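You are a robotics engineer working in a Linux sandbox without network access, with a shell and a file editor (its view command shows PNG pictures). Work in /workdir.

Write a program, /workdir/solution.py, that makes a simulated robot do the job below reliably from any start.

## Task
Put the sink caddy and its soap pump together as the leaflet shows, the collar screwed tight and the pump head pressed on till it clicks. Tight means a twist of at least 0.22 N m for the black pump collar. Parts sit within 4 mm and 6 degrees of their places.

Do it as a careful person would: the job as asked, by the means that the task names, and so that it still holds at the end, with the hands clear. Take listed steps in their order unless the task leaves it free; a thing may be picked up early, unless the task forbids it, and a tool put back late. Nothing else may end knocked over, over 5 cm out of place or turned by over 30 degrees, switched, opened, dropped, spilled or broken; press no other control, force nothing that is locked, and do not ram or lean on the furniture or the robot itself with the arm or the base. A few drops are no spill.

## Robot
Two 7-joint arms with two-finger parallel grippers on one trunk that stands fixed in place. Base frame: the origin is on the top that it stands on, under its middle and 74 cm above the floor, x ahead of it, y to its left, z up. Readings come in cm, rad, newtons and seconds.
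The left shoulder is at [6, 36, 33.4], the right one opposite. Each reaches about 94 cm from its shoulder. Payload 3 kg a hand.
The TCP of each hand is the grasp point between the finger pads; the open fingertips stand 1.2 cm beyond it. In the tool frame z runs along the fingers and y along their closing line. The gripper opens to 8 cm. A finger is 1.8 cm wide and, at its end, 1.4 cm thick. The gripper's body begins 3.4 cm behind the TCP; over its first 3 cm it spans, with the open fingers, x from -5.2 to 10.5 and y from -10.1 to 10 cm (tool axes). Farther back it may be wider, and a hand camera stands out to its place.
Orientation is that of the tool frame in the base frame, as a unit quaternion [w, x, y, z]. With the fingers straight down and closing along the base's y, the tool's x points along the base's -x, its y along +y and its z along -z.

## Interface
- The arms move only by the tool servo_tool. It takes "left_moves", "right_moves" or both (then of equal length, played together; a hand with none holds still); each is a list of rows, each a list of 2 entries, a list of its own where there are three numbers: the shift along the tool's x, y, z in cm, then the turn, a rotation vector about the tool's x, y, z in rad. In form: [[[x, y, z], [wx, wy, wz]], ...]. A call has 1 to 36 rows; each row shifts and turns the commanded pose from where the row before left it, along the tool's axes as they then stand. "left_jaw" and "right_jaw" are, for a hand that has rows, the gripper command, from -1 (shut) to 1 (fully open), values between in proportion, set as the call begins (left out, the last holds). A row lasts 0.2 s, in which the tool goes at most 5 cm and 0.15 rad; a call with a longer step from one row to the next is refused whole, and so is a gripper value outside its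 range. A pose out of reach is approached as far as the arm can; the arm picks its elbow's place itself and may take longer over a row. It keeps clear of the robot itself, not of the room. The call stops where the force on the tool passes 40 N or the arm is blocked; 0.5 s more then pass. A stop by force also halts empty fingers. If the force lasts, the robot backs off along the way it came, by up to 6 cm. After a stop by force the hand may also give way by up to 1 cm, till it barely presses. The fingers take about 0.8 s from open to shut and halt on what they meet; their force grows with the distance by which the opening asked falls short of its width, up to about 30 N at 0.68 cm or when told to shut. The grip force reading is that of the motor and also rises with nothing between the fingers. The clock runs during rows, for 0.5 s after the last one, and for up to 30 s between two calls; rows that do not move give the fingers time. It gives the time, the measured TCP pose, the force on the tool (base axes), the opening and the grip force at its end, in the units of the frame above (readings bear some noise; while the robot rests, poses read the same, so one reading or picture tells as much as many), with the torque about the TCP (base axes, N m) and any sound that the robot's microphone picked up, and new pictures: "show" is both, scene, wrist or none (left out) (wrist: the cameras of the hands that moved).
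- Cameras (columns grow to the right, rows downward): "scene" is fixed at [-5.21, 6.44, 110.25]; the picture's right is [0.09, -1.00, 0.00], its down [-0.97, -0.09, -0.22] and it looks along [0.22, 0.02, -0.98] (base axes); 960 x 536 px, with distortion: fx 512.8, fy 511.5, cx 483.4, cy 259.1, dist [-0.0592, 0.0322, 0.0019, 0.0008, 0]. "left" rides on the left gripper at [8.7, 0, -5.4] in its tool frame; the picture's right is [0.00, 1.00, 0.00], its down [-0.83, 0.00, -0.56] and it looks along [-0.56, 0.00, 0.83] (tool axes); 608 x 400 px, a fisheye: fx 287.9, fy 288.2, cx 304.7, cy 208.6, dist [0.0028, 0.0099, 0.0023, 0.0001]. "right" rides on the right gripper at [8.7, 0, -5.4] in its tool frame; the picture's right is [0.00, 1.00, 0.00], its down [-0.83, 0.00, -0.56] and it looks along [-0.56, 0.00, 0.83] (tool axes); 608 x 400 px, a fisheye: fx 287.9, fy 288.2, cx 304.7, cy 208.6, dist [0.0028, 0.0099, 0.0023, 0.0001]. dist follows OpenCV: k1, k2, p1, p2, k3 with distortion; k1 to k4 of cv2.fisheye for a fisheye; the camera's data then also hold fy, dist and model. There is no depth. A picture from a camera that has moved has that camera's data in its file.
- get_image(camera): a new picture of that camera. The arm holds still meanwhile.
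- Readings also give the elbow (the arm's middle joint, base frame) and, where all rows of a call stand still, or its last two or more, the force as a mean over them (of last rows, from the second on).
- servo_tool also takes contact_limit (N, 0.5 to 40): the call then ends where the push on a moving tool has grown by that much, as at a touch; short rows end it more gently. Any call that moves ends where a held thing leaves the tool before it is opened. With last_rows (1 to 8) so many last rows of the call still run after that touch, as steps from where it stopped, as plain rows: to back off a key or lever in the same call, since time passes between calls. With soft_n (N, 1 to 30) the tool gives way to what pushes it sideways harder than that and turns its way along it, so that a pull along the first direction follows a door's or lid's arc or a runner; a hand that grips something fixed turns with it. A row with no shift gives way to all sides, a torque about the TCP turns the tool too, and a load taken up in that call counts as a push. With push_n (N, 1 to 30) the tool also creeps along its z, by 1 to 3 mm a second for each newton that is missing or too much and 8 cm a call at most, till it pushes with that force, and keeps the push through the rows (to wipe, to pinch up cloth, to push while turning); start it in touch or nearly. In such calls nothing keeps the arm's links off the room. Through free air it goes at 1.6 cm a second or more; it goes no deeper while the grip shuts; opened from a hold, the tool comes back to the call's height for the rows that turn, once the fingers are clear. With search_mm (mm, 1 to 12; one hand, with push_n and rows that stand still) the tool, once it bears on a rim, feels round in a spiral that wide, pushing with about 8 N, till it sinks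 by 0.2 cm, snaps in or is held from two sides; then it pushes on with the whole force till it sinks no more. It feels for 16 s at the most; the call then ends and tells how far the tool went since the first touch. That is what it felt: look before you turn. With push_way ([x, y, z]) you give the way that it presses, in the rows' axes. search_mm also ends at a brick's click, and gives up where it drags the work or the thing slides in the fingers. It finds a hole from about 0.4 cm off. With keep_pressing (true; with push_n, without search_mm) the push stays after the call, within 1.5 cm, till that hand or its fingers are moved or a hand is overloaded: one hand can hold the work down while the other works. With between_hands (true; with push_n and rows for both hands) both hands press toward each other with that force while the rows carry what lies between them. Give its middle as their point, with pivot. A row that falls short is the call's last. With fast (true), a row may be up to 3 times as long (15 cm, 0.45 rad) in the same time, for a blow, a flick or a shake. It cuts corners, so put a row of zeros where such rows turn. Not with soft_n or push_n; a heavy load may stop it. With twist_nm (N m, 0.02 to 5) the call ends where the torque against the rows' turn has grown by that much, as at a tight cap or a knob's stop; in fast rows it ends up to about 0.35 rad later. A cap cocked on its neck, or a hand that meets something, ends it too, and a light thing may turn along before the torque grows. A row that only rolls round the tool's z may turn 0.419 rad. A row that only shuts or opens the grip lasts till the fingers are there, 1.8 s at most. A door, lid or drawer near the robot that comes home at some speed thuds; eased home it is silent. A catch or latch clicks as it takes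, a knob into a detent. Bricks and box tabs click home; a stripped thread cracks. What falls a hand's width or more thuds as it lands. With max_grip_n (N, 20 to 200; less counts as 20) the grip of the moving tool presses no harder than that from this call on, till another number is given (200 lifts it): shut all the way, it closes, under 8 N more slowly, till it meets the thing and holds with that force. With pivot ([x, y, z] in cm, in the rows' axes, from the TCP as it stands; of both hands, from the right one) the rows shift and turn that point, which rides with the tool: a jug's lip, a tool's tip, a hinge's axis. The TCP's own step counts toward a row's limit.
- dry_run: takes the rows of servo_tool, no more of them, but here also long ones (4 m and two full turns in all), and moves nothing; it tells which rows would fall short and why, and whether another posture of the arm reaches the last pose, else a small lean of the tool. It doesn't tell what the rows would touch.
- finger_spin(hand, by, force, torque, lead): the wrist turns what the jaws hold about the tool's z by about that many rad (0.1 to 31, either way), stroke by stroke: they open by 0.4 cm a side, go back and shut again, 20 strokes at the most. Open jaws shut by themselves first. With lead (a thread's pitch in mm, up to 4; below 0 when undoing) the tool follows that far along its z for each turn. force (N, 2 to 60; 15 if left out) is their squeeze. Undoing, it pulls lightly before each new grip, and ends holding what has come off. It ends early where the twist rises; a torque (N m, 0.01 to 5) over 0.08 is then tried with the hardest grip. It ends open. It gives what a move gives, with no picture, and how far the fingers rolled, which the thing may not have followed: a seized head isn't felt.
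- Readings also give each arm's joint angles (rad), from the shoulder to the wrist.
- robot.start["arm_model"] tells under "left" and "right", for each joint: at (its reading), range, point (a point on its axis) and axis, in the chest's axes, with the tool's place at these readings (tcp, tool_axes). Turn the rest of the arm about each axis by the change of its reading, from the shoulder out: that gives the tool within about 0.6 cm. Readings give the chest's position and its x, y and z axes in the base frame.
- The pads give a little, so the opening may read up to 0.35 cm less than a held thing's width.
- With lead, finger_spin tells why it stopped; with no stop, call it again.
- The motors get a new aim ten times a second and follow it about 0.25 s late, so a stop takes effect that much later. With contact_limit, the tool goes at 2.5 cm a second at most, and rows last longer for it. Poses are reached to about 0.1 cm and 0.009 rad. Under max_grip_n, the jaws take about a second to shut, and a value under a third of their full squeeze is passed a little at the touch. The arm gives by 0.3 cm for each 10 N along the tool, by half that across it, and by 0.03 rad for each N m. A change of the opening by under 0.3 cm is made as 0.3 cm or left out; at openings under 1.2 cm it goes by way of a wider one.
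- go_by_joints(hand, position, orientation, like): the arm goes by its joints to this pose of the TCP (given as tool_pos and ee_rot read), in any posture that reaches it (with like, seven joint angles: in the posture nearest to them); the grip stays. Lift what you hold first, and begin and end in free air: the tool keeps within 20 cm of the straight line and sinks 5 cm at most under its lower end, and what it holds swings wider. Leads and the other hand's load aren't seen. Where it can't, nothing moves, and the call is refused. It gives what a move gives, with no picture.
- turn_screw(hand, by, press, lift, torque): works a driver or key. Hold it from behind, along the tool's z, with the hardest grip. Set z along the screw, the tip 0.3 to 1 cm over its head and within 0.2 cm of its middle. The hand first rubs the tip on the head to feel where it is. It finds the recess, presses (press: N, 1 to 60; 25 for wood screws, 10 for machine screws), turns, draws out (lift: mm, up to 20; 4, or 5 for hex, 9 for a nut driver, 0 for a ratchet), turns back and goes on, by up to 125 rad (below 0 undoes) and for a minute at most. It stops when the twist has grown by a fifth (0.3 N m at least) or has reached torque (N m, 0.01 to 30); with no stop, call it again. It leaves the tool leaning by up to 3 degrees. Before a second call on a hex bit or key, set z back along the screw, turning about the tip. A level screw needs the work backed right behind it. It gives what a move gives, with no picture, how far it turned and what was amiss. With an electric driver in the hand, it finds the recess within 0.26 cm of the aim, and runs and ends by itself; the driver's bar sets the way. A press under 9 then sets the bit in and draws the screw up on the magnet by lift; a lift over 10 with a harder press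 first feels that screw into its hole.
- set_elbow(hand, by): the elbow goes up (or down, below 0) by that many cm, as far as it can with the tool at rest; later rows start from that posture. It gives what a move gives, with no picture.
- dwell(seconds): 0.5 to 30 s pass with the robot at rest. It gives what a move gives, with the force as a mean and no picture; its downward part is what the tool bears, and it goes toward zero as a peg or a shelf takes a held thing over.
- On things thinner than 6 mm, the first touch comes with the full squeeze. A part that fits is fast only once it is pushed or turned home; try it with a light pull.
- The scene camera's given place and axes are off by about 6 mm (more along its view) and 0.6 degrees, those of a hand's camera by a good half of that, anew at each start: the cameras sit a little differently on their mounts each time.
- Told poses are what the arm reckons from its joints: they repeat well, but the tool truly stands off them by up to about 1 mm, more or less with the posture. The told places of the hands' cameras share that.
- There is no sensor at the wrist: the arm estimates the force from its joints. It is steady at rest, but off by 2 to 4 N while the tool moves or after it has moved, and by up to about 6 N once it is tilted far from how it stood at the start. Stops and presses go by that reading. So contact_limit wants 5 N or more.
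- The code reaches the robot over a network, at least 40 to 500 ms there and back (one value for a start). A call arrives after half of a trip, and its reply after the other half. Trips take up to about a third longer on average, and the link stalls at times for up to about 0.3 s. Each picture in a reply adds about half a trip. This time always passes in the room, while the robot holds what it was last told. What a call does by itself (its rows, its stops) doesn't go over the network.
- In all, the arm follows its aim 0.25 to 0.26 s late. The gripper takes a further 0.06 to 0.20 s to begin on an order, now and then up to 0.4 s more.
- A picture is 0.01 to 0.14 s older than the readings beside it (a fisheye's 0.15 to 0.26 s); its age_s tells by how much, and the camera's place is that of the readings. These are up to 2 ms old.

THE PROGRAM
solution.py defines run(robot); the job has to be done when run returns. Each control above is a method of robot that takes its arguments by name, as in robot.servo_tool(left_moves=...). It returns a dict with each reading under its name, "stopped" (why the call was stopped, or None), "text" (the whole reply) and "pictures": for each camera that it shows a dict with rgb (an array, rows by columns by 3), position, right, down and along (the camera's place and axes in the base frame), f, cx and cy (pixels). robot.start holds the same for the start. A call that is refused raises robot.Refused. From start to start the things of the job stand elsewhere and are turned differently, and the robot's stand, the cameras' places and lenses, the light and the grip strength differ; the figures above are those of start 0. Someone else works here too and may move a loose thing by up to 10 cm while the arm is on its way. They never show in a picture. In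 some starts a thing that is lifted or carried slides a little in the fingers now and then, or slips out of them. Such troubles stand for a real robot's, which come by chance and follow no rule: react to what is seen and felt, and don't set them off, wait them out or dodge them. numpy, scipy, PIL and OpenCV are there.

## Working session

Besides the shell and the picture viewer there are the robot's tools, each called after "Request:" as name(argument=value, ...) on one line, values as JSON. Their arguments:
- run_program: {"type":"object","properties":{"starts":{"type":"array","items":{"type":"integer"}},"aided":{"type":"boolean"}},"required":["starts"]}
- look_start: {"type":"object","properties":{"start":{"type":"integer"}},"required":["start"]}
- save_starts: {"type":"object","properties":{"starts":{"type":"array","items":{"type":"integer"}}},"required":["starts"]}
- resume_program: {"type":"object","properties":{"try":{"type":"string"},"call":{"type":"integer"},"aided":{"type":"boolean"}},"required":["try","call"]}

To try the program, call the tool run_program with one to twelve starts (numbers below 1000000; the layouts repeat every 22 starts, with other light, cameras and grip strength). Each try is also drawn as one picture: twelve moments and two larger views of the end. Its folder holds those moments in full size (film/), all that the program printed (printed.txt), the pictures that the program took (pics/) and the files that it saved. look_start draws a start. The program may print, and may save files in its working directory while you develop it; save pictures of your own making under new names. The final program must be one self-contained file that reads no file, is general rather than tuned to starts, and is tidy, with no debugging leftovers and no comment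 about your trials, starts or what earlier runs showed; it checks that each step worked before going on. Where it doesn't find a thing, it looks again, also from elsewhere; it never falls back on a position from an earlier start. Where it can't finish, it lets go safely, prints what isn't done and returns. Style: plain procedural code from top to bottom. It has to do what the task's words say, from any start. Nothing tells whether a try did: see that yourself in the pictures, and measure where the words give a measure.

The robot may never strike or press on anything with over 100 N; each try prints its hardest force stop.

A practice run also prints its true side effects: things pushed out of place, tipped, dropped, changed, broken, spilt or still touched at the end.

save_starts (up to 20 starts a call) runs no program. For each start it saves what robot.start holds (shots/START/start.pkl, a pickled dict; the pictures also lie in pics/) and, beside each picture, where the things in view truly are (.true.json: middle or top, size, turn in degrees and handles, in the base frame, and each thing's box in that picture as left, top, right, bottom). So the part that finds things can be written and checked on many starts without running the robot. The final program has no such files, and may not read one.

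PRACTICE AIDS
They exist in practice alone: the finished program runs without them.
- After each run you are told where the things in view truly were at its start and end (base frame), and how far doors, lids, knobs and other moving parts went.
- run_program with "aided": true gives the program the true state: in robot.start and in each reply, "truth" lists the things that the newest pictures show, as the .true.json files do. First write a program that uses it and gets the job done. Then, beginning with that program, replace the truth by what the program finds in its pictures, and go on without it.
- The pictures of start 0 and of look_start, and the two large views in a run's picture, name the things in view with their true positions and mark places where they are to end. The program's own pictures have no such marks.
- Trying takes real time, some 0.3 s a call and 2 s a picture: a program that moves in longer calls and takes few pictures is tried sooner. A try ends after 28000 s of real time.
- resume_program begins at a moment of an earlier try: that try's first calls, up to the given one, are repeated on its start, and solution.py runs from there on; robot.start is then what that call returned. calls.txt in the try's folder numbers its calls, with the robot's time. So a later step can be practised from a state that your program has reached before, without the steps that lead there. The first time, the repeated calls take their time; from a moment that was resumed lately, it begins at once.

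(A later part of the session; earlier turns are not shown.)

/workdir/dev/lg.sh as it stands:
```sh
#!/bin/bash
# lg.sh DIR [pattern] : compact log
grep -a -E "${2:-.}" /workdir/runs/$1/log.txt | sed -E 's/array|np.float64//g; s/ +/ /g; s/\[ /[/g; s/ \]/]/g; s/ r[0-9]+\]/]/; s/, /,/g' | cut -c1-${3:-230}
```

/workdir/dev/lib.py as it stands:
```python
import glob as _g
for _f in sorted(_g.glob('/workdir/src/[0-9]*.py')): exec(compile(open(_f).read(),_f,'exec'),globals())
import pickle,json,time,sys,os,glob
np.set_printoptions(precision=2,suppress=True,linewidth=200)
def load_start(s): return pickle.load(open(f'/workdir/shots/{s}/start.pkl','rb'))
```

Request:
run_program(starts=[132,133,134,135,136,137,138,139,140,143], aided=true)

```text
start 132: the program ran to its end; ended at 1294 s after 616 calls; force stops 0; side effects: none; picture: runs/026_start132/film.png
truly, at the start (base frame, cm): square soap bottle middle [35.6, 48.0, 6.3], turned 75.0 degrees; white pump barrel middle [46.7, 26.8, 6.7], turned -89.0 degrees; steel valve ball middle [49.2, 31.7, 1.5], turned 37.0 degrees; pump spring middle [26.1, 23.2, 1.9], turned -16.0 degrees; pump plunger middle [35.7, 35.2, 3.0], turned -1.0 degrees; square rail post middle [46.9, -18.1, 7.5], turned -2.0 degrees; square rail post middle [46.7, -24.5, 7.5], turned -2.0 degrees; steel cloth rail middle [35.4, -32.1, 2.7], turned -92.0 degrees; slatted drip grid middle [23.1, -17.6, 1.4], turned 96.0 degrees; scouring stone middle [9.2, -21.1, 1.3], turned -164.0 degrees; orange brush cup middle [40.2, -16.2, 2.9], turned -18.0 degrees; wooden palm brush middle [38.2, -25.3, 4.5], turned -92.0 degrees; black pump collar middle [22.9, 36.8, 1.9], turned -4.0 degrees; steel pump head middle [17.1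, 43.4, 1.2], turned 161.0 degrees; caddy leaflet middle [63.8, 5.5, 13.3], turned -89.0 degrees; blue pump board middle [38.1, 33.9, 2.5], turned -89.0 degrees
truly, at the end (base frame, cm): square soap bottle middle [32.6, 15.6, 6.4], turned 91.0 degrees; pump plunger middle [32.5, 15.6, 14.4], turned -75.0 degrees; square rail post middle [37.8, -5.7, 6.9], turned 90.0 degrees; square rail post middle [37.8, 10.2, 6.9], turned 90.0 degrees; steel cloth rail middle [37.8, 1.8, 11.9], turned 0.0 degrees; slatted drip grid middle [32.3, 6.7, 2.5], turned -90.0 degrees; scouring stone middle [32.1, 6.5, 4.5], turned -91.0 degrees; orange brush cup middle [32.3, -3.0, 3.1], turned -125.0 degrees; wooden palm brush middle [32.4, -3.0, 5.2], turned 75.0 degrees; black pump collar middle [32.6, 15.6, 12.4], turned -8.0 degrees; steel pump head middle [30.6, 15.6, 16.5], turned -90.0 degrees; blue pump board middle [38.1, 33.9, 2.5], turned -89.0 degrees; blue caddy board middle [37.2, -24.1, 1.4], turned -92.0 degrees
stone: the stone cannot be set in as it is held
The caddy and its pump are put together.
t 1294 cpu 388 calls 615

start 133: the program ran to its end; ended at 1031 s after 538 calls; force stops 0; side effects: none; picture: runs/026_start133/film.png
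truly, at the start (base frame, cm): square soap bottle middle [47.8, 49.0, 6.6], turned 140.0 degrees; white pump barrel middle [45.3, 32.6, 6.7], turned -90.0 degrees; steel valve ball middle [38.7, 28.4, 1.5], turned -1.0 degrees; pump spring middle [32.1, 40.7, 1.9], turned 77.0 degrees; pump plunger middle [49.5, 37.3, 3.0], turned -179.0 degrees; square rail post middle [46.1, -11.9, 7.5], turned 1.0 degrees; square rail post middle [46.1, -18.3, 7.5], turned 1.0 degrees; steel cloth rail middle [35.2, -26.3, 2.7], turned -89.0 degrees; slatted drip grid middle [22.4, -12.3, 1.4], turned -18.0 degrees; scouring stone middle [11.7, -14.5, 1.3], turned 47.0 degrees; orange brush cup middle [39.4, -10.8, 2.9], turned 155.0 degrees; wooden palm brush middle [37.6, -19.4, 4.5], turned -89.0 degrees; black pump collar middle [17.3, 53.8, 1.4], turned -15.0 degrees; steel pump head middle [18.4, 33.3, 1.2], turned 79.0 degrees; caddy leaflet middle [64.6, 13.7, 13.3], turned -89.0 degrees; blue pump board middle [36.8, 39.8, 2.5], turned -90.0 degrees
truly, at the end (base frame, cm): square soap bottle middle [32.6, 20.6, 6.4], turned 91.0 degrees; pump plunger middle [32.5, 20.6, 14.4], turned 21.0 degrees; square rail post middle [37.8, -0.7, 6.9], turned 90.0 degrees; square rail post middle [37.8, 15.3, 6.9], turned 90.0 degrees; steel cloth rail middle [37.7, 7.0, 11.9], turned 0.0 degrees; slatted drip grid middle [32.3, 11.7, 2.5], turned -90.0 degrees; scouring stone middle [32.1, 11.5, 4.5], turned -90.0 degrees; orange brush cup middle [32.1, 2.0, 3.1], turned 34.0 degrees; wooden palm brush middle [32.1, 2.0, 5.2], turned 107.0 degrees; black pump collar middle [32.6, 20.6, 12.4], turned 6.0 degrees; steel pump head middle [30.6, 20.5, 16.5], turned -90.0 degrees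; blue pump board middle [36.8, 39.8, 2.5], turned -90.0 degrees; blue caddy board middle [36.6, -18.2, 1.4], turned -89.0 degrees; caddy leaflet middle [64.6, 13.7, 13.3], turned -89.0 degrees
The caddy and its pump are put together.
t 1031 cpu 296 calls 531

start 134: the program ran to its end; ended at 1140 s after 542 calls; force stops 0; side effects: none; picture: runs/026_start134/film.png
truly, at the start (base frame, cm): square soap bottle middle [44.1, 38.6, 6.6], turned 79.0 degrees; white pump barrel middle [45.3, 32.6, 6.7], turned -90.0 degrees; steel valve ball middle [25.3, 30.1, 1.5], turned 161.0 degrees; pump spring middle [44.5, 44.7, 1.9], turned -150.0 degrees; pump plunger middle [41.3, 47.0, 3.0], turned -122.0 degrees; square rail post middle [46.3, -12.0, 7.5], turned 0.0 degrees; square rail post middle [46.3, -18.4, 7.5], turned 0.0 degrees; steel cloth rail middle [35.3, -26.3, 2.7], turned -90.0 degrees; slatted drip grid middle [28.3, -34.2, 1.1], turned -125.0 degrees; scouring stone middle [16.9, -13.5, 1.3], turned -28.0 degrees; orange brush cup middle [34.2, -10.5, 2.9], turned -90.0 degrees; wooden palm brush middle [41.3, -14.3, 4.5], turned 108.0 degrees; black pump collar middle [29.9, 43.5, 2.2], turned 148.0 degrees; steel pump head middle [17.3, 53.6, 1.2], turned -43.0 degrees; caddy leaflet middle [64.2, 16.0, 13.3], turned -91.0 degrees; green caddy base middle [34.0, 10.8, 1.2], turned -90.0 degrees
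truly, at the end (base frame, cm): square soap bottle middle [32.6, 20.6, 6.4], turned 0.0 degrees; pump plunger middle [32.5, 20.6, 14.4], turned 83.0 degrees; square rail post middle [37.8, -0.7, 6.9], turned 90.0 degrees; square rail post middle [37.8, 15.2, 6.9], turned 90.0 degrees; steel cloth rail middle [37.8, 7.1, 11.9], turned 0.0 degrees; slatted drip grid middle [32.2, 11.7, 2.5], turned 90.0 degrees; scouring stone middle [32.1, 11.6, 4.5], turned -92.0 degrees; orange brush cup middle [32.2, 2.1, 3.1], turned 166.0 degrees; wooden palm brush middle [32.1, 2.1, 5.2], turned -43.0 degrees; black pump collar middle [32.6, 20.6, 12.4], turned 124.0 degrees; steel pump head middle [30.5, 20.6, 16.5], turned -90.0 degrees; blue pump board middle [36.8, 39.8, 2.5], turned -90.0 degrees; caddy leaflet middle [64.2, 16.0, 13.3], turned -91.0 degrees; blue caddy board middle [36.8, -18.2, 1.4], turned -90.0 degrees
The caddy and its pump are put together.
t 1140 cpu 289 calls 537

start 135: the program ran to its end; ended at 1502 s after 628 calls; force stops 0; side effects: none; picture: runs/026_start135/film.png
truly, at the start (base frame, cm): square soap bottle middle [43.1, 52.9, 6.6], turned -5.0 degrees; white pump barrel middle [40.3, 37.6, 6.7], turned -90.0 degrees; steel valve ball middle [34.7, 32.5, 0.7], turned 75.0 degrees; pump spring middle [29.2, 35.0, 1.9], turned -65.0 degrees; pump plunger middle [25.7, 32.3, 2.2], turned 52.0 degrees; square rail post middle [41.7, -9.1, 7.5], turned -5.0 degrees; square rail post middle [41.2, -15.5, 7.5], turned -5.0 degrees; steel cloth rail middle [29.5, -22.4, 2.7], turned -95.0 degrees; slatted drip grid middle [23.1, -27.8, 1.2], turned 8.0 degrees; scouring stone middle [15.9, -15.9, 1.8], turned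 98.0 degrees; orange brush cup middle [33.3, -7.8, 2.9], turned -95.0 degrees; wooden palm brush middle [32.6, -15.7, 4.5], turned -95.0 degrees; black pump collar middle [13.1, 54.8, 1.4], turned -8.0 degrees; steel pump head middle [25.4, 51.9, 2.0], turned 155.0 degrees; caddy leaflet middle [58.6, 16.6, 13.3], turned -92.0 degrees; blue pump board middle [31.8, 44.8, 2.5], turned -90.0 degrees
truly, at the end (base frame, cm): square soap bottle middle [27.6, 25.6, 6.4], turned 91.0 degrees; pump plunger middle [27.5, 25.6, 14.4], turned -58.0 degrees; square rail post middle [32.8, 4.3, 6.9], turned 90.0 degrees; square rail post middle [32.8, 20.3, 6.9], turned 90.0 degrees; steel cloth rail middle [32.9, 12.1, 11.9], turned 0.0 degrees; slatted drip grid middle [27.3, 16.7, 2.5], turned -90.0 degrees; scouring stone middle [27.0, 16.6, 4.5], turned -89.0 degrees; orange brush cup middle [27.2, 7.0, 3.1], turned 38.0 degrees; wooden palm brush middle [27.1, 6.9, 5.2], turned 54.0 degrees; black pump collar middle [27.6, 25.6, 12.4], turned -32.0 degrees; steel pump head middle [25.6, 25.6, 16.4], turned -92.0 degrees; caddy leaflet middle [58.6, 16.6, 13.3], turned -92.0 degrees; blue pump board middle [31.8, 44.8, 2.5], turned -90.0 degrees
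stone: the stone is not where it was
stone: the left hand did not arrive (stopped in row 6 (left hand): the held thing left the
stone: no free way for the right arm
The caddy and its pump are put together.
t 1502 cpu 387 calls 612

start 136: the program ran to its end; ended at 1864 s after 683 calls; force stops 0; side effects: none; picture: runs/026_start136/film.png
truly, at the start (base frame, cm): square soap bottle middle [35.2, 54.1, 6.6], turned 127.0 degrees; white pump barrel middle [41.1, 37.9, 6.7], turned -89.0 degrees; steel valve ball middle [43.6, 56.3, 1.5], turned -132.0 degrees; pump spring middle [46.2, 39.4, 1.9], turned -52.0 degrees; pump plunger middle [35.7, 30.1, 0.6], turned -22.0 degrees; square rail post middle [41.8, -9.3, 7.5], turned 0.0 degrees; square rail post middle [41.9, -15.7, 7.5], turned 0.0 degrees; steel cloth rail middle [30.9, -23.7, 2.7], turned -90.0 degrees; slatted drip grid middle [19.1, -9.1, 1.5], turned 117.0 degrees; scouring stone middle [5.7, -15.6, 1.3], turned -115.0 degrees; orange brush cup middle [31.5, -5.8, 2.9], turned 10.0 degrees; wooden palm brush middle [45.2, -21.6, 4.5], turned -178.0 degrees; black pump collar middle [11.4, 55.6, 1.4], turned -173.0 degrees; steel pump head middle [12.6, 49.9, 1.2], turned 98.0 degrees; caddy leaflet middle [58.4, 13.0, 13.3], turned -89.0 degrees; blue pump board middle [32.5, 45.0, 2.5], turned -89.0 degrees
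truly, at the end (base frame, cm): square soap bottle middle [27.6, 25.6, 6.4], turned -179.0 degrees; pump plunger middle [27.5, 25.5, 14.4], turned -143.0 degrees; square rail post middle [32.8, 4.3, 6.9], turned 90.0 degrees; square rail post middle [32.8, 20.3, 6.9], turned 90.0 degrees; steel cloth rail middle [32.7, 11.9, 11.9], turned 0.0 degrees; slatted drip grid middle [27.3, 16.7, 2.5], turned -90.0 degrees; scouring stone middle [27.1, 16.6, 4.5], turned 90.0 degrees; orange brush cup middle [27.2, 7.0, 3.1], turned -122.0 degrees; wooden palm brush middle [27.2, 6.9, 5.2], turned -57.0 degrees; black pump collar middle [27.6, 25.6, 12.4], turned 163.0 degrees; steel pump head middle [25.6, 25.5, 16.5], turned -90.0 degrees; blue pump board middle [32.5, 45.0, 2.5], turned -89.0 degrees; caddy leaflet middle [58.4, 13.0, 13.3], turned -89.0 degrees; blue caddy board middle [32.4, -15.6, 1.4], turned -90.0 degrees
spring: the spring cannot be set in as it is held
stone: no free way for the right arm
The caddy and its pump are put together.
t 1864 cpu 510 calls 676

start 137: the program ran to its end; ended at 1277 s after 590 calls; force stops 0; side effects: none; picture: runs/026_start137/film.png
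truly, at the start (base frame, cm): square soap bottle middle [40.5, 40.0, 6.6], turned 40.0 degrees; white pump barrel middle [43.9, 32.3, 6.7], turned -89.0 degrees; steel valve ball middle [48.6, 36.7, 1.5], turned -89.0 degrees; pump spring middle [34.0, 34.4, 1.9], turned -77.0 degrees; pump plunger middle [40.0, 31.6, 3.0], turned 39.0 degrees; square rail post middle [45.8, -11.7, 7.5], turned 2.0 degrees; square rail post middle [46.0, -18.1, 7.5], turned 2.0 degrees; steel cloth rail middle [35.2, -26.3, 2.7], turned -88.0 degrees; slatted drip grid middle [22.9, -12.1, 1.5], turned -172.0 degrees; scouring stone middle [20.0, -22.0, 1.7], turned 15.0 degrees; orange brush cup middle [38.8, -8.3, 2.9], turned -166.0 degrees; wooden palm brush middle [31.0, -19.9, 4.5], turned -176.0 degrees; black pump collar middle [27.6, 37.7, 2.2], turned 76.0 degrees; steel pump head middle [20.4, 38.2, 2.0], turned -81.0 degrees; caddy leaflet middle [64.2, 6.4, 13.3], turned -91.0 degrees; green caddy base middle [34.0, 10.8, 1.2], turned -90.0 degrees
truly, at the end (base frame, cm): square soap bottle middle [32.6, 20.6, 6.4], turned 0.0 degrees; pump plunger middle [32.5, 20.6, 14.4], turned -161.0 degrees; square rail post middle [37.8, -0.7, 6.9], turned 90.0 degrees; square rail post middle [37.8, 15.3, 6.9], turned 90.0 degrees; steel cloth rail middle [37.8, 7.0, 11.9], turned 0.0 degrees; slatted drip grid middle [32.3, 11.7, 2.5], turned 90.0 degrees; scouring stone middle [32.1, 11.5, 4.5], turned -92.0 degrees; orange brush cup middle [32.2, 2.0, 3.1], turned 59.0 degrees; wooden palm brush middle [32.3, 2.0, 5.2], turned -40.0 degrees; black pump collar middle [32.6, 20.6, 12.4], turned 39.0 degrees; steel pump head middle [30.6, 20.6, 16.5], turned -90.0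 degrees; blue pump board middle [35.2, 39.3, 2.5], turned -89.0 degrees; blue caddy board middle [36.5, -18.2, 1.4], turned -88.0 degrees
ball: it is not clear how the ball is held
grid: there is no way to grip the grid
The caddy and its pump are put together.
t 1277 cpu 369 calls 587

start 138: the program ran to its end; ended at 1185 s after 551 calls; force stops 0; side effects: none; picture: runs/026_start138/film.png
truly, at the start (base frame, cm): square soap bottle middle [42.2, 24.2, 6.6], turned 77.0 degrees; white pump barrel middle [44.3, 15.9, 6.7], turned -92.0 degrees; steel valve ball middle [39.1, 30.7, 1.5], turned -126.0 degrees; pump spring middle [36.4, 12.6, 1.9], turned -74.0 degrees; pump plunger middle [49.9, 37.4, 2.2], turned 28.0 degrees; square rail post middle [47.8, -29.2, 7.5], turned -2.0 degrees; square rail post middle [47.6, -35.6, 7.5], turned -2.0 degrees; steel cloth rail middle [36.3, -43.2, 2.7], turned -92.0 degrees; slatted drip grid middle [21.0, -29.5, 0.7], turned 95.0 degrees; scouring stone middle [28.9, -36.9, 2.1], turned -2.0 degrees; orange brush cup middle [32.5, -26.6, 2.9], turned 142.0 degrees; wooden palm brush middle [39.1, -36.4, 4.5], turned -92.0 degrees; black pump collar middle [25.9, 36.0, 2.0], turned -3.0 degrees; steel pump head middle [15.8, 23.7, 1.2], turned -50.0 degrees; caddy leaflet middle [64.1, -8.3, 13.3], turned -89.0 degrees; blue caddy board middle [38.1, -35.2, 1.4], turned -92.0 degrees
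truly, at the end (base frame, cm): square soap bottle middle [32.6, 5.6, 6.4], turned 1.0 degrees; pump plunger middle [32.5, 5.6, 14.4], turned 139.0 degrees; square rail post middle [37.8, -15.7, 6.9], turned 90.0 degrees; square rail post middle [37.8, 0.3, 6.9], turned 90.0 degrees; steel cloth rail middle [37.8, -8.0, 11.9], turned 0.0 degrees; slatted drip grid middle [32.3, -3.3, 2.5], turned -90.0 degrees; scouring stone middle [32.2, -3.4, 4.5], turned 90.0 degrees; orange brush cup middle [32.1, -13.0, 3.1], turned 127.0 degrees; wooden palm brush middle [32.1, -13.0, 5.2], turned 105.0 degrees; black pump collar middle [32.6, 5.6, 12.4], turned -8.0 degrees; steel pump head middle [30.6, 6.0, 16.4], turned -101.0 degrees; blue caddy board middle [38.1, -35.2, 1.4], turned -92.0 degrees; blue pump board middle [36.0, 23.3, 2.5], turned -92.0 degrees
spring: the spring cannot be set in as it is held
brush: no free way for the right arm
The caddy and its pump are put together.
t 1185 cpu 343 calls 549

start 139: the program ran to its end; ended at 1028 s after 531 calls; force stops 0; side effects: none; picture: runs/026_start139/film.png
truly, at the start (base frame, cm): square soap bottle middle [40.9, 34.1, 6.6], turned 17.0 degrees; white pump barrel middle [45.3, 22.6, 6.7], turned -90.0 degrees; steel valve ball middle [50.2, 23.0, 1.5], turned 168.0 degrees; pump spring middle [40.1, 17.3, 1.1], turned 179.0 degrees; pump plunger middle [34.3, 39.9, 3.0], turned 79.0 degrees; square rail post middle [47.8, -21.9, 7.5], turned -2.0 degrees; square rail post middle [47.6, -28.3, 7.5], turned -2.0 degrees; steel cloth rail middle [36.3, -35.9, 2.7], turned -92.0 degrees; slatted drip grid middle [28.7, -23.1, 1.5], turned -178.0 degrees; scouring stone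 middle [17.0, -21.0, 1.3], turned -63.0 degrees; orange brush cup middle [38.0, -21.5, 2.9], turned 152.0 degrees; wooden palm brush middle [39.1, -29.1, 4.5], turned -92.0 degrees; black pump collar middle [20.1, 28.2, 1.4], turned 113.0 degrees; steel pump head middle [25.9, 43.5, 1.2], turned -2.0 degrees; caddy leaflet middle [63.5, 0.8, 13.3], turned -90.0 degrees; blue pump board middle [36.8, 29.8, 2.5], turned -90.0 degrees
truly, at the end (base frame, cm): square soap bottle middle [32.6, 10.6, 6.4], turned 91.0 degrees; pump plunger middle [32.5, 10.6, 14.4], turned -119.0 degrees; square rail post middle [37.8, -10.7, 6.9], turned 90.0 degrees; square rail post middle [37.8, 5.3, 6.9], turned 90.0 degrees; steel cloth rail middle [37.8, -3.1, 11.9], turned 0.0 degrees; slatted drip grid middle [32.3, 1.7, 2.5], turned -90.0 degrees; scouring stone middle [32.2, 1.5, 4.5], turned 90.0 degrees; orange brush cup middle [32.2, -8.1, 3.1], turned 39.0 degrees; wooden palm brush middle [32.2, -8.0, 5.2], turned 68.0 degrees; black pump collar middle [32.6, 10.6, 12.4], turned 111.0 degrees; steel pump head middle [30.6, 10.6, 16.5], turned -90.0 degrees; blue pump board middle [36.8, 29.8, 2.5], turned -90.0 degrees; blue caddy board middle [38.1, -27.8, 1.4], turned -92.0 degrees
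spring: the spring cannot be set in as it is held
The caddy and its pump are put together.
t 1028 cpu 314 calls 528

start 140: the program ran to its end; ended at 1248 s after 608 calls; force stops 0; side effects: none; picture: runs/026_start140/film.png
truly, at the start (base frame, cm): square soap bottle middle [48.3, 47.9, 6.6], turned 5.0 degrees; white pump barrel middle [45.3, 32.6, 6.7], turned -90.0 degrees; steel valve ball middle [33.3, 26.4, 0.7], turned -139.0 degrees; pump spring middle [37.5, 38.2, 1.9], turned 145.0 degrees; pump plunger middle [50.3, 33.5, 3.0], turned 105.0 degrees; square rail post middle [46.3, -12.0, 7.5], turned 0.0 degrees; square rail post middle [46.3, -18.4, 7.5], turned 0.0 degrees; steel cloth rail middle [35.2, -26.3, 2.7], turned -90.0 degrees; slatted drip grid middle [23.9, -10.3, 1.5], turned 101.0 degrees; scouring stone middle [17.6, -25.4, 1.3], turned -171.0 degrees; orange brush cup middle [38.2, -9.5, 2.9], turned 138.0 degrees; wooden palm brush middle [37.8, -18.3, 4.5], turned 105.0 degrees; black pump collar middle [26.1, 36.0, 2.2], turned 91.0 degrees; steel pump head middle [15.9, 45.1, 1.2], turned -162.0 degrees; caddy leaflet middle [64.9, -0.1, 13.3], turned -90.0 degrees; green caddy base middle [34.0, 10.8, 1.2], turned -90.0 degrees
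truly, at the end (base frame, cm): square soap bottle middle [32.6, 20.6, 6.4], turned 1.0 degrees; pump plunger middle [32.5, 20.6, 14.4], turned -101.0 degrees; square rail post middle [37.8, 15.2, 6.9], turned -90.0 degrees; square rail post middle [37.8, -0.7, 6.9], turned 90.0 degrees; steel cloth rail middle [37.9, 7.0, 11.9], turned 0.0 degrees; slatted drip grid middle [32.3, 11.7, 2.5], turned -90.0 degrees; scouring stone middle [32.0, 11.6, 4.5], turned 90.0 degrees; orange brush cup middle [32.2, 2.0, 3.1], turned 30.0 degrees; wooden palm brush middle [32.2, 2.0, 5.2], turned -62.0 degrees; black pump collar middle [32.6, 20.6, 12.4], turned 149.0 degrees; steel pump head middle [30.6, 20.6, 16.5], turned -89.0 degrees; blue pump board middle [36.8, 39.8, 2.5], turned -90.0 degrees; blue caddy board middle [36.8, -18.2, 1.4], turned -90.0 degrees
collar: the right arm was stopped (stopped (right hand): the held thing left the tool; the
The caddy and its pump are put together.
t 1248 cpu 351 calls 606

start 143: the program ran to its end; ended at 1477 s after 682 calls; force stops 0; side effects: none; picture: runs/026_start143/film.png
truly, at the start (base frame, cm): square soap bottle middle [43.9, 47.6, 6.6], turned -9.0 degrees; white pump barrel middle [40.3, 37.6, 6.7], turned -90.0 degrees; steel valve ball middle [28.5, 36.3, 1.5], turned -61.0 degrees; pump spring middle [38.2, 49.4, 1.9], turned -51.0 degrees; pump plunger middle [44.4, 38.8, 3.0], turned -1.0 degrees; square rail post middle [42.1, -7.4, 7.5], turned 1.0 degrees; square rail post middle [42.2, -13.8, 7.5], turned 1.0 degrees; steel cloth rail middle [31.3, -21.9, 2.7], turned -89.0 degrees; slatted drip grid middle [7.5, -18.2, 0.7], turned 87.0 degrees; scouring stone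 middle [19.1, -8.9, 2.1], turned 135.0 degrees; orange brush cup middle [30.4, -6.0, 2.9], turned 129.0 degrees; wooden palm brush middle [32.0, -15.1, 4.5], turned 120.0 degrees; black pump collar middle [22.4, 59.4, 1.4], turned 66.0 degrees; steel pump head middle [19.3, 41.7, 2.0], turned 154.0 degrees; caddy leaflet middle [58.3, 20.8, 13.3], turned -89.0 degrees; blue pump board middle [31.8, 44.8, 2.5], turned -90.0 degrees
truly, at the end (base frame, cm): square soap bottle middle [27.6, 25.6, 6.4], turned 1.0 degrees; pump plunger middle [27.5, 25.6, 14.4], turned 110.0 degrees; square rail post middle [32.8, 20.3, 6.9], turned -90.0 degrees; square rail post middle [32.8, 4.3, 6.9], turned 90.0 degrees; steel cloth rail middle [32.8, 12.0, 11.9], turned 0.0 degrees; slatted drip grid middle [27.3, 16.7, 2.5], turned -90.0 degrees; scouring stone middle [27.0, 16.5, 4.5], turned 90.0 degrees; orange brush cup middle [27.2, 7.0, 3.1], turned 10.0 degrees; wooden palm brush middle [27.3, 7.0, 5.2], turned -149.0 degrees; black pump collar middle [27.6, 25.6, 12.4], turned 13.0 degrees; steel pump head middle [25.6, 25.6, 16.5], turned -89.0 degrees; caddy leaflet middle [58.5, 20.1, 13.3], turned -90.0 degrees; blue pump board middle [31.8, 44.8, 2.5], turned -90.0 degrees
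spring: the left arm was stopped (stopped (left hand): the held thing left the tool; the c
spring: the spring cannot be set in as it is held
plunger: the plunger cannot be set in as it is held
The caddy and its pump are put together.
t 1477 cpu 457 calls 663
```

```bash
cd /workdir; dev/lg.sh 026_start138 "head|spout|pressed" 300 | tail -30; for s in 132 133 134 135 136 137 139 140 143; do dev/lg.sh 026_start$s "spout"; done
```

```text
[38 t60] try head [16.92 24.85 1.7] 0.63 [15.74 23.83 1.17] 4
[38 t60] search head 0.63 [15.74 23.83 1.17] 0.02 TRUE head=[15.8,23.7,1.2] y-50.0 t0
[239 t563] === MARK head
[239 t563] plan head ('right',(5.2),([0.2 ,-0.15,1.73]),([-0.39,0.31,-0.87]),([0.56,0.9 ,0.76,1.73,-0.12,0.92,1.22]))
[244 t573] confirm head [15.99 23.7 1.2] s0.85 lean[-0.19 -0.24] 0.85 0.63 [0. 0.7 0.75] TRUE head=[15.8,23.7,1.2] y-50.0 t0
[246 t576] confirm head [16. 23.7 1.23] s0.82 lean[-0.18 -0.12] 0.82 0.63 [0. 0.82 0.72] TRUE head=[15.8,23.7,1.2] y-50.0 t0
[248 t580] gripped head 2.51 2.6 [0.6 0.3 -0.1]
[250 t582] in hand head 0.8 ((0.8),([0.09,0.05,-0.04]),0) ((0.73),([0.07,0.05,-0.03]),0)
[253 t586] in hand head 0.76 ((0.76),([0.09,0.05,-0.04]),0) ((0.68),([0.08,0.05,-0.03]),0)
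[258 t596] in hand head 0.69 ((0.59),([0.08,0.05,-0.02]),0) ((0.54),([0.04,0.05,0.02]),1)
[258 t596] both head [30.58 5.55 18.86] s0.73 lean[0. -0.3] bottle [32.76 5.59 6.48] s0.69 lean[0.31 -0.19] barrel [32.72 5.6 7.57] s0.00 lean[-0.04 -0.05] plunger [32.72 5.56 14.43] s0.41 lean[-0.04 -0.2] collar [32.72 5.57 12.48] s0.77 lean[-0.05 -0.22] TRUE head=[30.5,5.5,18.8] y-90.0 t0 bottle=[
[258 t596] miss head [0.3 -0.01 -0.61]
[261 t598] in hand head 0.7 ((0.6),([0.09,0.05,-0.03]),1) ((0.53),([0.08,0.05,-0.02]),0)
[261 t598] both head [30.91 5.53 18.29] s0.74 lean[0.1 -0.26] bottle [32.78 5.61 6.48] s0.67 lean[0.31 -0.19] barrel [32.74 5.62 7.57] s0.00 lean[-0.03 -0.05] plunger [32.73 5.58 14.43] s0.35 lean[-0.04 -0.21] collar [32.73 5.58 12.48] s0.73 lean[-0.04 -0.22] TRUE head=[30.8,5.5,18.2] y-90.0 t0 bott
[261 t598] miss head [-0.01 0.03 -0.03]
[263 t602] slid head None short 0.11 [1.4 -1.2 3.1] [0.04 0.01 0.11]
[264 t606] pressed None [-1.6 -0.8 11.4] snap [0.12 0.1 -0.06]
[272 t627] spout 0.7 0.0 0.26
[272 t627] after head [30.82 5.58 16.55] s0.64 lean[0.01 -0.86] 0.64 [0.63 0.43 0.58] [-0.01 0. -0.06] 0.01 TRUE head=[30.6,5.6,16.5] y-90.0 t3
[294 t679] spout 0.76 0.0 0.22
[289 t622] spout 0.63 0.0 0.13
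[251 t583] spout 0.73 0.0 0.18
[261 t688] spout 0.65 4.0 4.75
[273 t713] spout 0.74 0.0 -2.39
[384 t1096] spout 0.7 0.0 0.46
[303 t682] spout 0.61 0.0 -0.15
[280 t576] spout 0.84 0.0 0.19
[369 t820] spout 0.68 0.0 1.27
[407 t972] spout 0.63 0.0 0.45
```

```bash
cd /workdir; cat dev/harness.py; cat dev/main.py; ls runs/026_start138 | head -20; ls runs/026_start138/pics | head
```

```text
import pickle, time, glob, os, json, traceback
np.set_printoptions(precision=2, suppress=True, linewidth=220)
DEV = Record(n=0, calls=0, t0=time.time(), truth={}, fits=0)
NAMES={'square soap bottle':'bottle','white pump barrel':'barrel','steel valve ball':'ball','pump spring':'spring','pump plunger':'plunger','square rail post':'post','steel cloth rail':'rail','slatted drip grid':'grid','scouring stone':'stone','orange brush cup':'cup','wooden palm brush':'brush','black pump collar':'collar','steel pump head':'head','caddy leaflet':'leaflet','blue pump board':'pump board','blue caddy board':'caddy board','green caddy base':'base'}
def note(*a):
    a=[round(float(x),2) if isinstance(x,(float,np.floating)) else x for x in a]
    print('[%d t%.0f r%.0f]'%(DEV.calls,world.reply['t'],time.time()-DEV.t0),*a,file=open('log.txt','a'))
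def dev_text():
    import re
    t=world.reply['text'];return ' | '.join(l for l in t.split('\n') if not re.match(r'(left_|right_|chest|t:|truth)',l))[:500]
class Spy:
    def __init__(s,robot): s.r=robot;s.Refused=robot.Refused;s.start=robot.start
    def __getattr__(s,k):
        f=getattr(s.r,k)
        def call(**kw):
            try: r=f(**kw)
            except s.Refused as e:
                note('REFUSED',k,str(e)[:100],kw.get('hand'),joints_now(kw.get('hand','left')),np.array(kw.get('like',[0])));raise
            DEV.calls+=1
            if r.get('truth'):
                new=truth_list(r['truth'])
                for n,t in new.items():
                    old=DEV.truth.get(n)
                    if old and n[:4]!='post' and n!=getattr(DEV,'step',0) and np.abs(np.subtract(old['centre'],t['centre'])).max()>0.45: note('MOVED',n,old['centre'],t['centre'],t['tilt'])
                DEV.truth.update(new)
            if r.get('stopped') and 'contact_limit' not in kw: note('STOP',k,r['stopped'][:90],*[np.array(r[h+'_tool_pos']) for h in HANDS],np.array(kw.get('like',[0])))
            if 'leant' in r.get('text',''): note('LEANT',[l for l in r['text'].split('\n') if 'leant' in l])
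            for key in r:
                if 'heard' in key and r[key]: note('SOUND',k,r[key])
            return r
        return call
def truth_list(truth):
    out={}
    for t in truth:
        n=NAMES.get(t['name'])
        if n=='post': n='post 2' if 'post 1' in out else 'post 1'
        if n: out[n]=t
    return out
def tr(*names):
    return ' '.join('%s=%s y%s t%s'%(n,DEV.truth[n]['centre'],DEV.truth[n]['yaw'],DEV.truth[n]['tilt']) for n in names if n in DEV.truth)
def truth_things(truth):
    out={}
    for n,t in truth.items():
        th=make_thing(n,np.eye(4))
        R=turn(Z*(t['yaw']+90)*DEG)
        if t['tilt']>60 and n!='ball': R=turn(Z*(t['yaw']+90)*DEG)@turn(-Y*np.pi/2)
        th.pose=shift(t['centre'])@R@shift(-th.shape.middle)
        out[n]=th
    return out
def slim(view):
    v=Record(**vars(view));v.image=np.clip(v.image,0,255).astype(np.uint8);v.slopes=v.colours=v.wide=None;return v
def things_state():
    return {n:{k:v for k,v in vars(t).items() if k not in('shape','rough')} for n,t in world.things.items()}
def dev_view(view):
    view.id=DEV.calls
    pickle.dump(dict(view=slim(view),things=things_state(),mounts=world.mounts,truth=dict(DEV.truth)),open('w%04d.pkl'%DEV.calls,'wb'))
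def dev_fit(tag,things,views,point=None,*extra,size=4.5):
    ims=[]
    for view in views[-3:]:
        c=moved(parent_pose(things[0],view)@things[0].pose,things[0].shape.middle) if point is None else point
        r=things[0].shape.radius+1 if point is None else size
        uv=project(view,c);h=int(np.clip(r/np.linalg.norm(camera_pose(view)[:3,3]-c)*290,24,199))
        x,y=np.clip(uv-h,0,[608-2*h,400-2*h]).astype(int);im=view.image[y:y+2*h,x:x+2*h].astype(np.float32);sc=400/(2*h)
        im=cv2.resize((np.clip(im/np.percentile(im,99.5),0,1)**0.8*255).astype(np.uint8),(400,400),interpolation=cv2.INTER_CUBIC)
        for t in things:
            s=outline(t,view,with_neighbours(things))
            if len(s[0]):
                for u,v in (project(view,moved(parent_pose(t,view)@t.pose,s[0]))-[x,y]+0.5)*sc-0.5: cv2.circle(im,(int(u*4),int(v*4)),4,(255,0,255) if t is things[0] else (0,255,255),-1,cv2.LINE_AA,2)
        ims.append(im[::-1,::-1])
    im=np.ascontiguousarray(np.hstack(ims));cv2.putText(im,'%d %s %s'%(DEV.calls,tag,things[0].name),(4,16),0,0.55,(255,255,0),2)
    cv2.imwrite('f%04d_%s.jpg'%(DEV.calls,tag),im[...,::-1])
    note(tag,*['%s %s s%.2f'%(t.name,moved(pose_of(t),t.shape.middle),edge_support(t,views,things)[0])+(' lean%s'%(pose_of(t)[:2,2]/DEG)) for t in things],*extra,'TRUE',tr(*[t.name for t in things]))
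def dev_mark(tag):
    DEV.step=tag
    w={k:v for k,v in vars(world).items() if k not in('robot','things','reply')}
    pickle.dump(dict(w=w,things=things_state(),reply={k:v for k,v in world.reply.items() if k!='pictures'},calls=DEV.calls,truth=DEV.truth,tag=tag),open('ck_%04d.pkl'%DEV.calls,'wb'))
    note('=== MARK',tag)
def dev_restore(file):
    c=pickle.load(open(file,'rb'));vars(world).update(c['w']);world.reply=c['reply'];DEV.calls=c['calls'];DEV.truth=c['truth']
    world.things={};vars(world).setdefault('trails',{h:[] for h in HANDS})
    for n,d in c['things'].items():
        world.things[n]=make_thing(n,d['pose']);vars(world.things[n]).update(d)
    return c['tag']
def dev_resume(robot):
    """True if this is a resumed try (state comes from /workdir/resume.txt)."""
    if 'arm_model' in robot.start and robot.start.get('t',0)==0: return None
    tag=dev_restore(open('/workdir/resume.txt').read().strip());world.robot=robot
    note('resumed',tag,robot.start.get('t'),world.reply['t'])
    return tag
def truth_world():
    T=truth_things(DEV.truth)
    if 'pump board' not in T: T['pump board']=make_thing('pump board',T['barrel'].pose@shift(-8.5,7.2,-0.8))
    if 'caddy board' not in T: T['caddy board']=make_thing('caddy board',T['post 1'].pose@turn(-Z*np.pi/2)@shift(-9.5,-6.2,-1.0))
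    if 'base' not in T:
        m=(T['pump board'].pose[:3,3]+T['caddy board'].pose[:3,3])/2-[2.8,0,0]
        T['base']=make_thing('base',shift(29 if m[0]<31.5 else 34,round((m[1]-0.8)/5)*5+0.8,0))
    world.things=T;b=T['base'].pose[:3,3];world.origin=b*[1,1,0]
def one_thread():
    import ctypes
    cv2.setNumThreads(1)
        lib=ctypes.CDLL(l)
        for n in ('openblas_set_num_threads','scipy_openblas_set_num_threads64_','scipy_openblas_set_num_threads','openblas_set_num_threads64_'):
            if hasattr(lib,n): getattr(lib,n)(1)
try: one_thread()
except Exception: pass
_run,_take_stock,_wake,_install=run,take_stock,wake,install
try: MODE=json.load(open('/workdir/modes.json')).get(os.getcwd().split('start')[-1].split('_')[0],'')
except Exception: MODE=''
def wake(robot):
    DEV.resumed=dev_resume(robot)
    if not DEV.resumed:
        _wake(robot);DEV.truth=truth_list(robot.start.get('truth') or [])
def take_stock():
    if not DEV.resumed: _take_stock()
class Abort(Exception): pass
_note=note
DEV.ntrouble=0
def note(*a):
    _note(*a)
    if a[0] in('TROUBLE','search','plan') and world.reply['t']>json.load(open('/workdir/modes.json')).get('cap',1e9): raise Abort('too long')
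    if a[0]=='TROUBLE':
        DEV.ntrouble+=1
        if DEV.ntrouble>=int(json.load(open('/workdir/modes.json')).get('max',99)): raise Abort('too many troubles')
if MODE in('pump','caddy'): ORDER=PUMP if MODE=='pump' else CADDY
elif MODE: ORDER=tuple(MODE.split(','))
def run(robot):
    try:
        _run(Spy(robot))
    except Exception: _note(traceback.format_exc());print(traceback.format_exc()[-300:])
    import resource;note('END cpu %.0f rss %.0f'%(time.process_time(),resource.getrusage(0).ru_maxrss/1e3));print('t %.0f cpu %.0f calls %d'%(world.reply['t'],time.process_time(),DEV.calls))
calls.txt
ck_0038.pkl
ck_0062.pkl
ck_0086.pkl
ck_0111.pkl
ck_0169.pkl
ck_0196.pkl
ck_0239.pkl
ck_0272.pkl
ck_0300.pkl
ck_0326.pkl
ck_0376.pkl
ck_0463.pkl
ck_0488.pkl
ck_0514.pkl
f0041_confirm.jpg
f0043_confirm.jpg
f0055_both.jpg
f0062_after.jpg
f0065_confirm.jpg
000_left.json
000_left.png
000_right.json
000_right.png
000_scene.json
000_scene.png
003_scene.json
003_scene.png
005_left.json
005_left.png
```

```bash
cd /workdir; dev/lg.sh 026_start138 . 200 | awk '/MARK post 1/{f=1} f' | grep -v "in hand\|confirm\|miss\|both" | head -120
```

```text
[272 t627] === MARK post 1
[272 t627] plan post 1 ('right',(1.5),([0.13,0. ,10.28]),([-0.26,0. ,-0.97]),([-0.05,-0.11,-0.04,2.64,0.42,0.67,1.17]))
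[275 t634] hole [130.03 113.99]
[277 t637] hole [387.45 344.29]
[279 t641] gripped post 1 1.37 1.4 [-0.5 -0.4 0.4]
[285 t651] base [34.02 -4.25 1.2] 0.18 0.46 0.78 2159.39 base=[34.0,-4.2,1.2] y-90.0 t0
[287 t654] watch left 5.87 [38.53 18.95 11.64] [0.03 0.17 0.19 2.54 0.72 1.05 0.44]
[295 t666] slid post 1 None short 0.05 [0.2 -0.3 0.9] [0. 0.03 0.05]
[300 t673] base [33.97 -4.11 1.2] 0.07 0.68 0.79 2793.43 base=[34.0,-4.2,1.2] y-90.0 t0
[300 t673] after post 1 [37.91 0.37 6.89] s0.84 lean[0.09 0.26] 0.84 [0.84 0.77] [0.03 -0.01 -0.] 0.01 TRUE post 1=[47.8,-29.2,7.5] y-2.0 t0
[300 t673] === MARK post 2
[300 t673] plan post 2 ('right',(1.4),([-0. ,0. ,10.3]),([0.,0.,-1.]),([0.16,-0.11,0. ,2.64,-0. ,0.62,-1.38]))
[303 t680] hole [197.15 177.89]
[305 t683] hole [500.25 451.98]
[307 t687] gripped post 2 1.37 1.4 [0.2 0. 0.1]
[311 t692] base [33.88 -4.17 1.2] 0.02 0.7 0.87 1817.51 base=[34.0,-4.2,1.2] y-90.0 t0
[313 t695] watch left 5.99 [43.21 2.2 11.58] [0.22 0.47 0.32 2.1 0.59 1.1 0.65]
[321 t706] slid post 2 None short 0.04 [-0.5 -0.5 0.7] [0.06 0. 0.04]
[326 t713] base [33.89 -4.12 1.2] 0.14 0.63 0.78 3596.64 base=[34.0,-4.2,1.2] y-90.0 t0
[326 t713] after post 2 [37.84 -15.67 6.92] s0.84 lean[0.04 -0.27] 0.84 [0.84 0.78] [0. -0.01 0.09] 0.01 TRUE post 2=[37.8,0.3,6.9] y90.0 t0
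[326 t713] === MARK rail
[326 t713] plan rail ('right',(7.2),([0.5 ,0. ,19.45]),([-1.,0.,-0.]),([-1.77,0.52,1.32,2.68,2.57,-0.51,-3.05]))
[334 t730] gripped rail 1.67 1.75 [0.4 0.1 -1.3]
[336 t732] REFUSED go_by_joints it found no way there; nothing moved right [-1.66 0.55 1.29 2.71 2.46 -0.47 -2.87] [-1.34 0.45 1.21 2.54 1.25 0.25 -2.22]
[342 t742] base [33.96 -4.24 1.2] -0.06 0.64 0.69 185.91 base=[34.0,-4.2,1.2] y-90.0 t0
[344 t746] watch left 5.63 [23.76 -17.03 20.28] [1.24 0.13 -0.05 2.39 -0.98 0.23 -1.81]
[347 t752] watch left 5.62 [24.39 -20.17 18.78] [1.47 0.32 -0.17 2.05 -0.29 0.8 1.78]
[357 t769] slid rail None short 0.06 [1.4 -0.8 -1.] [-0.02 -0.06 -0.03]
[358 t769] through post 2 [37.9 -15.62 6.92] s0.60 lean[-0.52 -0.13] [0.69 0.06 0.18 0.47 0.04 1. 0.3 1.43] TRUE post 2=[37.8,0.3,6.9] y90.0 t0
[359 t776] watch left 3.15 [39.15 0.41 20.19] [0.79 0.05 -0.03 2.36 0.34 0.83 1.03]
[362 t781] watch left 4.87 [24.45 -3.94 18.75] [0.83 -0.08 0.36 2.59 -0.4 0.63 1.78]
[368 t792] slid rail None short 0.16 [0.7 -2.2 2.6] [-0.1 -0.16 -0.04]
[369 t792] through post 1 [37.89 0.37 6.89] s0.53 lean[-0.06 -0.01] [0.79 0.1 0.27 0.52 0.08 0.99 0.3 1.48] TRUE post 1=[37.8,-15.4,6.9] y90.0 t3
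[370 t795] slid rail None short 0.11 [0.3 -1.6 1.1] [-0.12 -0.11 -0.03]
[371 t796] slid rail None short 0.11 [0.3 -0.4 -0.1] [-0.09 -0.11 -0.07]
[376 t802] base [33.9 -4.14 1.2] 0.22 0.63 0.78 3069.47 base=[34.0,-4.2,1.2] y-90.0 t0
[376 t802] after rail [37.84 -7.94 12.01] s0.72 lean[-0.05 -57.3] 0.71 [0.73 0.24 0.24 0.18 0.67] [0.01 0.14 0.01] 0.01 TRUE rail=[37.8,-8.0,11.9] y0.0 t90
[376 t802] === MARK grid
[376 t802] plan grid None
[377 t810] watch right 4.82 [36.35 -33.76 17.1] [0.02 0.04 -0.05 2.49 0.17 1.38 0.13]
[380 t815] watch right 6.08 [16.14 -14.83 16.39] [1.06 -0.12 -0.06 2.72 0.15 1.32 0.12]
[382 t819] watch right 8.61 [35.73 -14.66 16.7] [0.63 0.04 0.02 2.46 -0.07 1.17 -3.23]
[385 t828] try grid [21.04 -29.02 1.2] 0.7 [21.08 -29.46 0.59] 3
[385 t828] search grid 0.7 [21.08 -29.46 0.59] 0.06 TRUE grid=[21.0,-29.5,0.7] y95.0 t0
[385 t828] watch right 4.68 [21.22 -16.96 9.57] [0.98 0.09 0.12 2.74 -0.38 1.08 -0.15]
[389 t843] watch right 5.49 [33.11 -37.07 9.73] [-0.01 -0. 0.03 2.78 -0.16 0.88 -0.11]
[392 t849] search grid 0.69 [20.9 -29.44 0.52] 0.1 TRUE grid=[21.0,-29.5,0.7] y95.0 t0
[392 t849] plan grid None
[392 t849] drag grid [-2.43 13.79 0.14] left 8.03 [1.21 0.84 -0.04 1.67 -2.21 -0.21 -1.16] [0.62 0.65 0.53 2.21 -2.6 0.13 -1.05] [[1. -0.09 -0. 18.47]
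 [0.09 1. -0. -15.65]
 [0. 0. 1. 0.]
 [0. 0. 0. 1.]]
[402 t878] gripped grid 5.47 5.6 [-1. -0.4 3.8]
[410 t896] watch right 4.88 [29.87 -12.46 17.67] [0.76 -0.24 -0.02 2.75 0.15 0.87 -2.78]
[412 t901] watch right 5.58 [17.26 -1.79 17.93] [1.22 -0.23 -0.05 2.76 0.34 0.74 0.91]
[414 t908] watch right 6.73 [25.41 -29.79 16.43] [0.24 -0.21 -0.05 2.81 0.13 1.31 0.11]
[417 t913] try grid [18.96 -16.15 1.2] 0.76 [18.58 -15.89 0.6] 3
[417 t913] search grid 0.76 [18.58 -15.89 0.6] 0.07 TRUE grid=[18.5,-15.8,0.7] y96.0 t0
[417 t913] watch right 3.82 [21.7 -12.57 14.13] [0.96 -0.11 -0.02 2.74 0.09 1.04 -3.05]
[421 t924] watch right 5.53 [26.85 -23.41 10.28] [0.54 -0.08 -0. 2.86 0.01 0.89 0.01]
[424 t934] search grid 0.68 [18.62 -15.75 0.73] 0.12 TRUE grid=[18.5,-15.8,0.7] y96.0 t0
[424 t934] plan grid ('left',(5.9),([-0. ,-0. ,1.7]),([0.,0.,-1.]),([0.71,0.46,0.58,2.26,-0.5 ,0.54,0.21]))
[433 t951] gripped grid 5.51 5.6 [-0.4 1.1 0.6]
[439 t961] base [33.76 -4.05 1.2] 0.43 0.37 0.78 1491.9 base=[34.0,-4.2,1.2] y-90.0 t0
[441 t964] watch right 4.35 [44.22 -6.87 15.68] [0.58 0.27 -0.05 2.18 0.42 1.12 -2.62]
[446 t974] slid grid None short 0.05 [-0.4 0.5 0.2] [0.03 -0.01 0.05]
[451 t980] base [33.85 -4.16 1.19] 0.03 0.47 0.73 3074.18 base=[34.0,-4.2,1.2] y-90.0 t0
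[451 t980] after grid [31.1 -3.48 3.1] s0.74 lean[-0.24 0.11] 0.73 [0.32 0.29 0.45 0.68 0.68 0.47 0.18] [-1.04 -0.09 0.6] 0.01 TRUE grid=[31.1,-3.5,3.1] y-90.0 t0
[455 t998] pushed grid left 8 [1. 0. 0.] 2.3 [-0. 0.17 -0.98] None [-3.4 1. 0.] [-0.09 0.01 -0.02]
[460 t1013] pushed grid left 8 [-0. 1. 0.] 1.25 [0.17 0. -0.98] None [-1.2 -5.7 -1.3] [-0.01 -0.12 0.03]
[463 t1015] base [33.94 -4.17 1.19] 0.13 0.53 0.78 3577.58 base=[34.0,-4.2,1.2] y-90.0 t0
[463 t1015] after grid [32.25 -3.26 2.49] s0.67 lean[-0.21 -0.06] 0.65 [0.66 0.6 0.43 0.4 0.33 0.34 0.59] [0.02 0.14 -0.02] 0.0 TRUE grid=[32.3,-3.3,2.5] y-90.0 t0
[463 t1015] === MARK cup
[463 t1015] plan cup ('left',(3.4),([-0.13,0. ,3.88]),([0.26,0. ,-0.97]),([0.96,0.65,0.3 ,1.76,-0.64,0.76,1.68]))
[471 t1036] gripped cup 5.51 5.6 [-1.6 -0.5 -0.5]
[476 t1042] base [33.9 -4.14 1.19] 0.2 0.7 0.71 1797.27 base=[34.0,-4.2,1.2] y-90.0 t0
[478 t1046] watch right 7.3 [39.36 -28.25 15.68] [0.17 -0.02 -0.04 2.57 0.22 1.09 0.25]
[483 t1054] slid cup None short 0.13 [-0.3 0.7 0.7] [-0.01 -0.01 0.13]
[488 t1060] base [33.92 -4.15 1.19] 0.17 0.76 0.79 2574.39 base=[34.0,-4.2,1.2] y-90.0 t0
[488 t1060] after cup [32.2 -12.98 3.12] s0.86 lean[0.2 -0.] 0.69 [0.69 0.64] [-0.05 0. 0.06] 0.01 TRUE cup=[32.2,-13.0,3.1] y127.0 t0
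[488 t1060] === MARK stone
[488 t1060] plan stone ('left',(7.2),([-0. ,-0. ,2.1]),([0.,0.,-1.]),([1.05,1.01,0.35,1.15,-0.34,1.03,1.39]))
[496 t1076] gripped stone 3.76 3.8 [-0.9 -0.2 2.6]
[502 t1087] base [33.77 -4.07 1.19] 0.38 0.33 0.73 1259.7 base=[34.0,-4.2,1.2] y-90.0 t0
[504 t1090] watch right 4.28 [44.23 -10.1 15.83] [0.52 0.19 -0.06 2.3 0.52 1.03 -2.52]
[509 t1100] slid stone None short 0.17 [-0.3 1.5 4.7] [0.02 -0.03 0.17]
[514 t1106] base [33.85 -4.15 1.19] 0.08 0.4 0.8 2434.19 base=[34.0,-4.2,1.2] y-90.0 t0
[514 t1106] after stone [32.18 -3.36 4.52] s0.68 lean[-0.38 0.25] 0.67 [0.65 0.6 0.27] [0.04 0.03 0.03] 0.01 TRUE stone=[32.2,-3.4,4.5] y90.0 t0
[514 t1106] === MARK brush
[514 t1106] plan brush ('right',(4.5),([-0.13,0. ,6.88]),([0.26,0. ,-0.97]),([-0.03,-0.1 ,-0.02,2.71,0.09,0.79,-2.96]))
[521 t1121] gripped brush 3.15 3.34 [0.2 -0.5 -0.7]
[525 t1128] TROUBLE brush no free way for the right arm 
[529 t1146] REFUSED go_by_joints it found no way there; nothing moved right [0.18 -0.05 0.2 2.54 1.37 -0.23 -1.98] [0.55 -0.01 0.67 2.47 2.31 -0.48 -1.59]
[534 t1152] base [33.89 -4.09 1.19] 0.23 0.54 0.68 1462.36 base=[34.0,-4.2,1.2] y-90.0 t0
[536 t1155] watch left 10.09 [25.39 6.71 21.42] [-0.01 -0.51 0.72 2.87 1.34 1.16 -2.36]
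[541 t1169] slid brush stopped in row 28 (right hand): the force on the tool changed by as much as was asked; the commanded pose now lies on the row's line,as far along as the tool got short 0.11 [0.1
[546 t1174] base [33.88 -4.11 1.19] 0.12 0.76 0.81 1775.56 base=[34.0,-4.2,1.2] y-90.0 t0
[546 t1174] after brush [32.13 -12.96 5.12] s0.62 lean[0.26 -0.16] 0.58 [0.59 0.53] [0.01 0.04 0.05] 0.01 TRUE brush=[32.1,-13.0,5.2] y105.0 t0
[549 t1185] END cpu 343 rss 384
```

```bash
cd /workdir; cat > /tmp/m/h.py <<'EOF'
import sys,glob,pickle
exec(open('/workdir/dev/lib.py').read())
d=sys.argv[1];names=sys.argv[2].split(',');last=None
for f in sorted(glob.glob(f'/workdir/runs/{d}/w*.pkl')):
    w=pickle.load(open(f,'rb'));t=w['truth']
    s=' | '.join('%s %s y%s t%s'%(n,t[n]['centre'],t[n]['yaw'],t[n]['tilt']) for n in names if n in t)
    if s!=last: print(f[-8:-4],w['view'].hand,s)
    last=s
EOF
OPENBLAS_NUM_THREADS=1 python /tmp/m/h.py 026_start138 head | tail -12; sed -n '514,550p' runs/026_start138/calls.txt | cut -c1-160
```

```text
0003 None head [15.8, 23.7, 1.2] y-50.0 t0
0250 right head [15.9, 23.7, 6.2] y-50.0 t0
0253 right head [30.5, 5.6, 20.7] y-90.0 t0
0257 left head [30.5, 5.5, 18.8] y-90.0 t0
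0260 left head [30.8, 5.5, 18.2] y-90.0 t0
0269 right head [30.6, 5.6, 16.5] y-90.0 t3
0369 left head [30.6, 5.5, 16.5] y-90.0 t3
0412 right head [30.7, 6.1, 16.4] y-101.0 t4
0462 left head [30.6, 6.0, 16.4] y-101.0 t4
514 1106.7 s get_image
515 1111.8 s go_by_joints
516 1113.3 s servo_tool
517 1113.4 s get_image
518 1116.1 s servo_tool
519 1116.2 s get_image
520 1118.8 s servo_tool
521 1120.6 s servo_tool
522 1122.4 s servo_tool
523 1122.6 s get_image
524 1125.2 s go_by_joints
525 1127.7 s go_by_joints
526 1136.7 s servo_tool
527 1137.6 s servo_tool
528 1137.8 s get_image
529 1146.4 s go_by_joints
530 1147.8 s go_by_joints
531 1149.5 s go_by_joints
532 1150.7 s go_by_joints
533 1151.9 s go_by_joints
534 1152.0 s get_image
535 1153.5 s servo_tool
536 1154.9 s servo_tool
537 1160.1 s go_by_joints
538 1160.2 s get_image
539 1160.5 s get_image
540 1162.3 s servo_tool
541 1168.9 s servo_tool
542 1170.0 s servo_tool
543 1172.1 s servo_tool
544 1174.1 s servo_tool
545 1174.3 s get_image
546 1175.4 s get_image
547 1179.0 s go_by_joints
548 1181.4 s go_by_joints
549 1185.0 s go_by_joints
```

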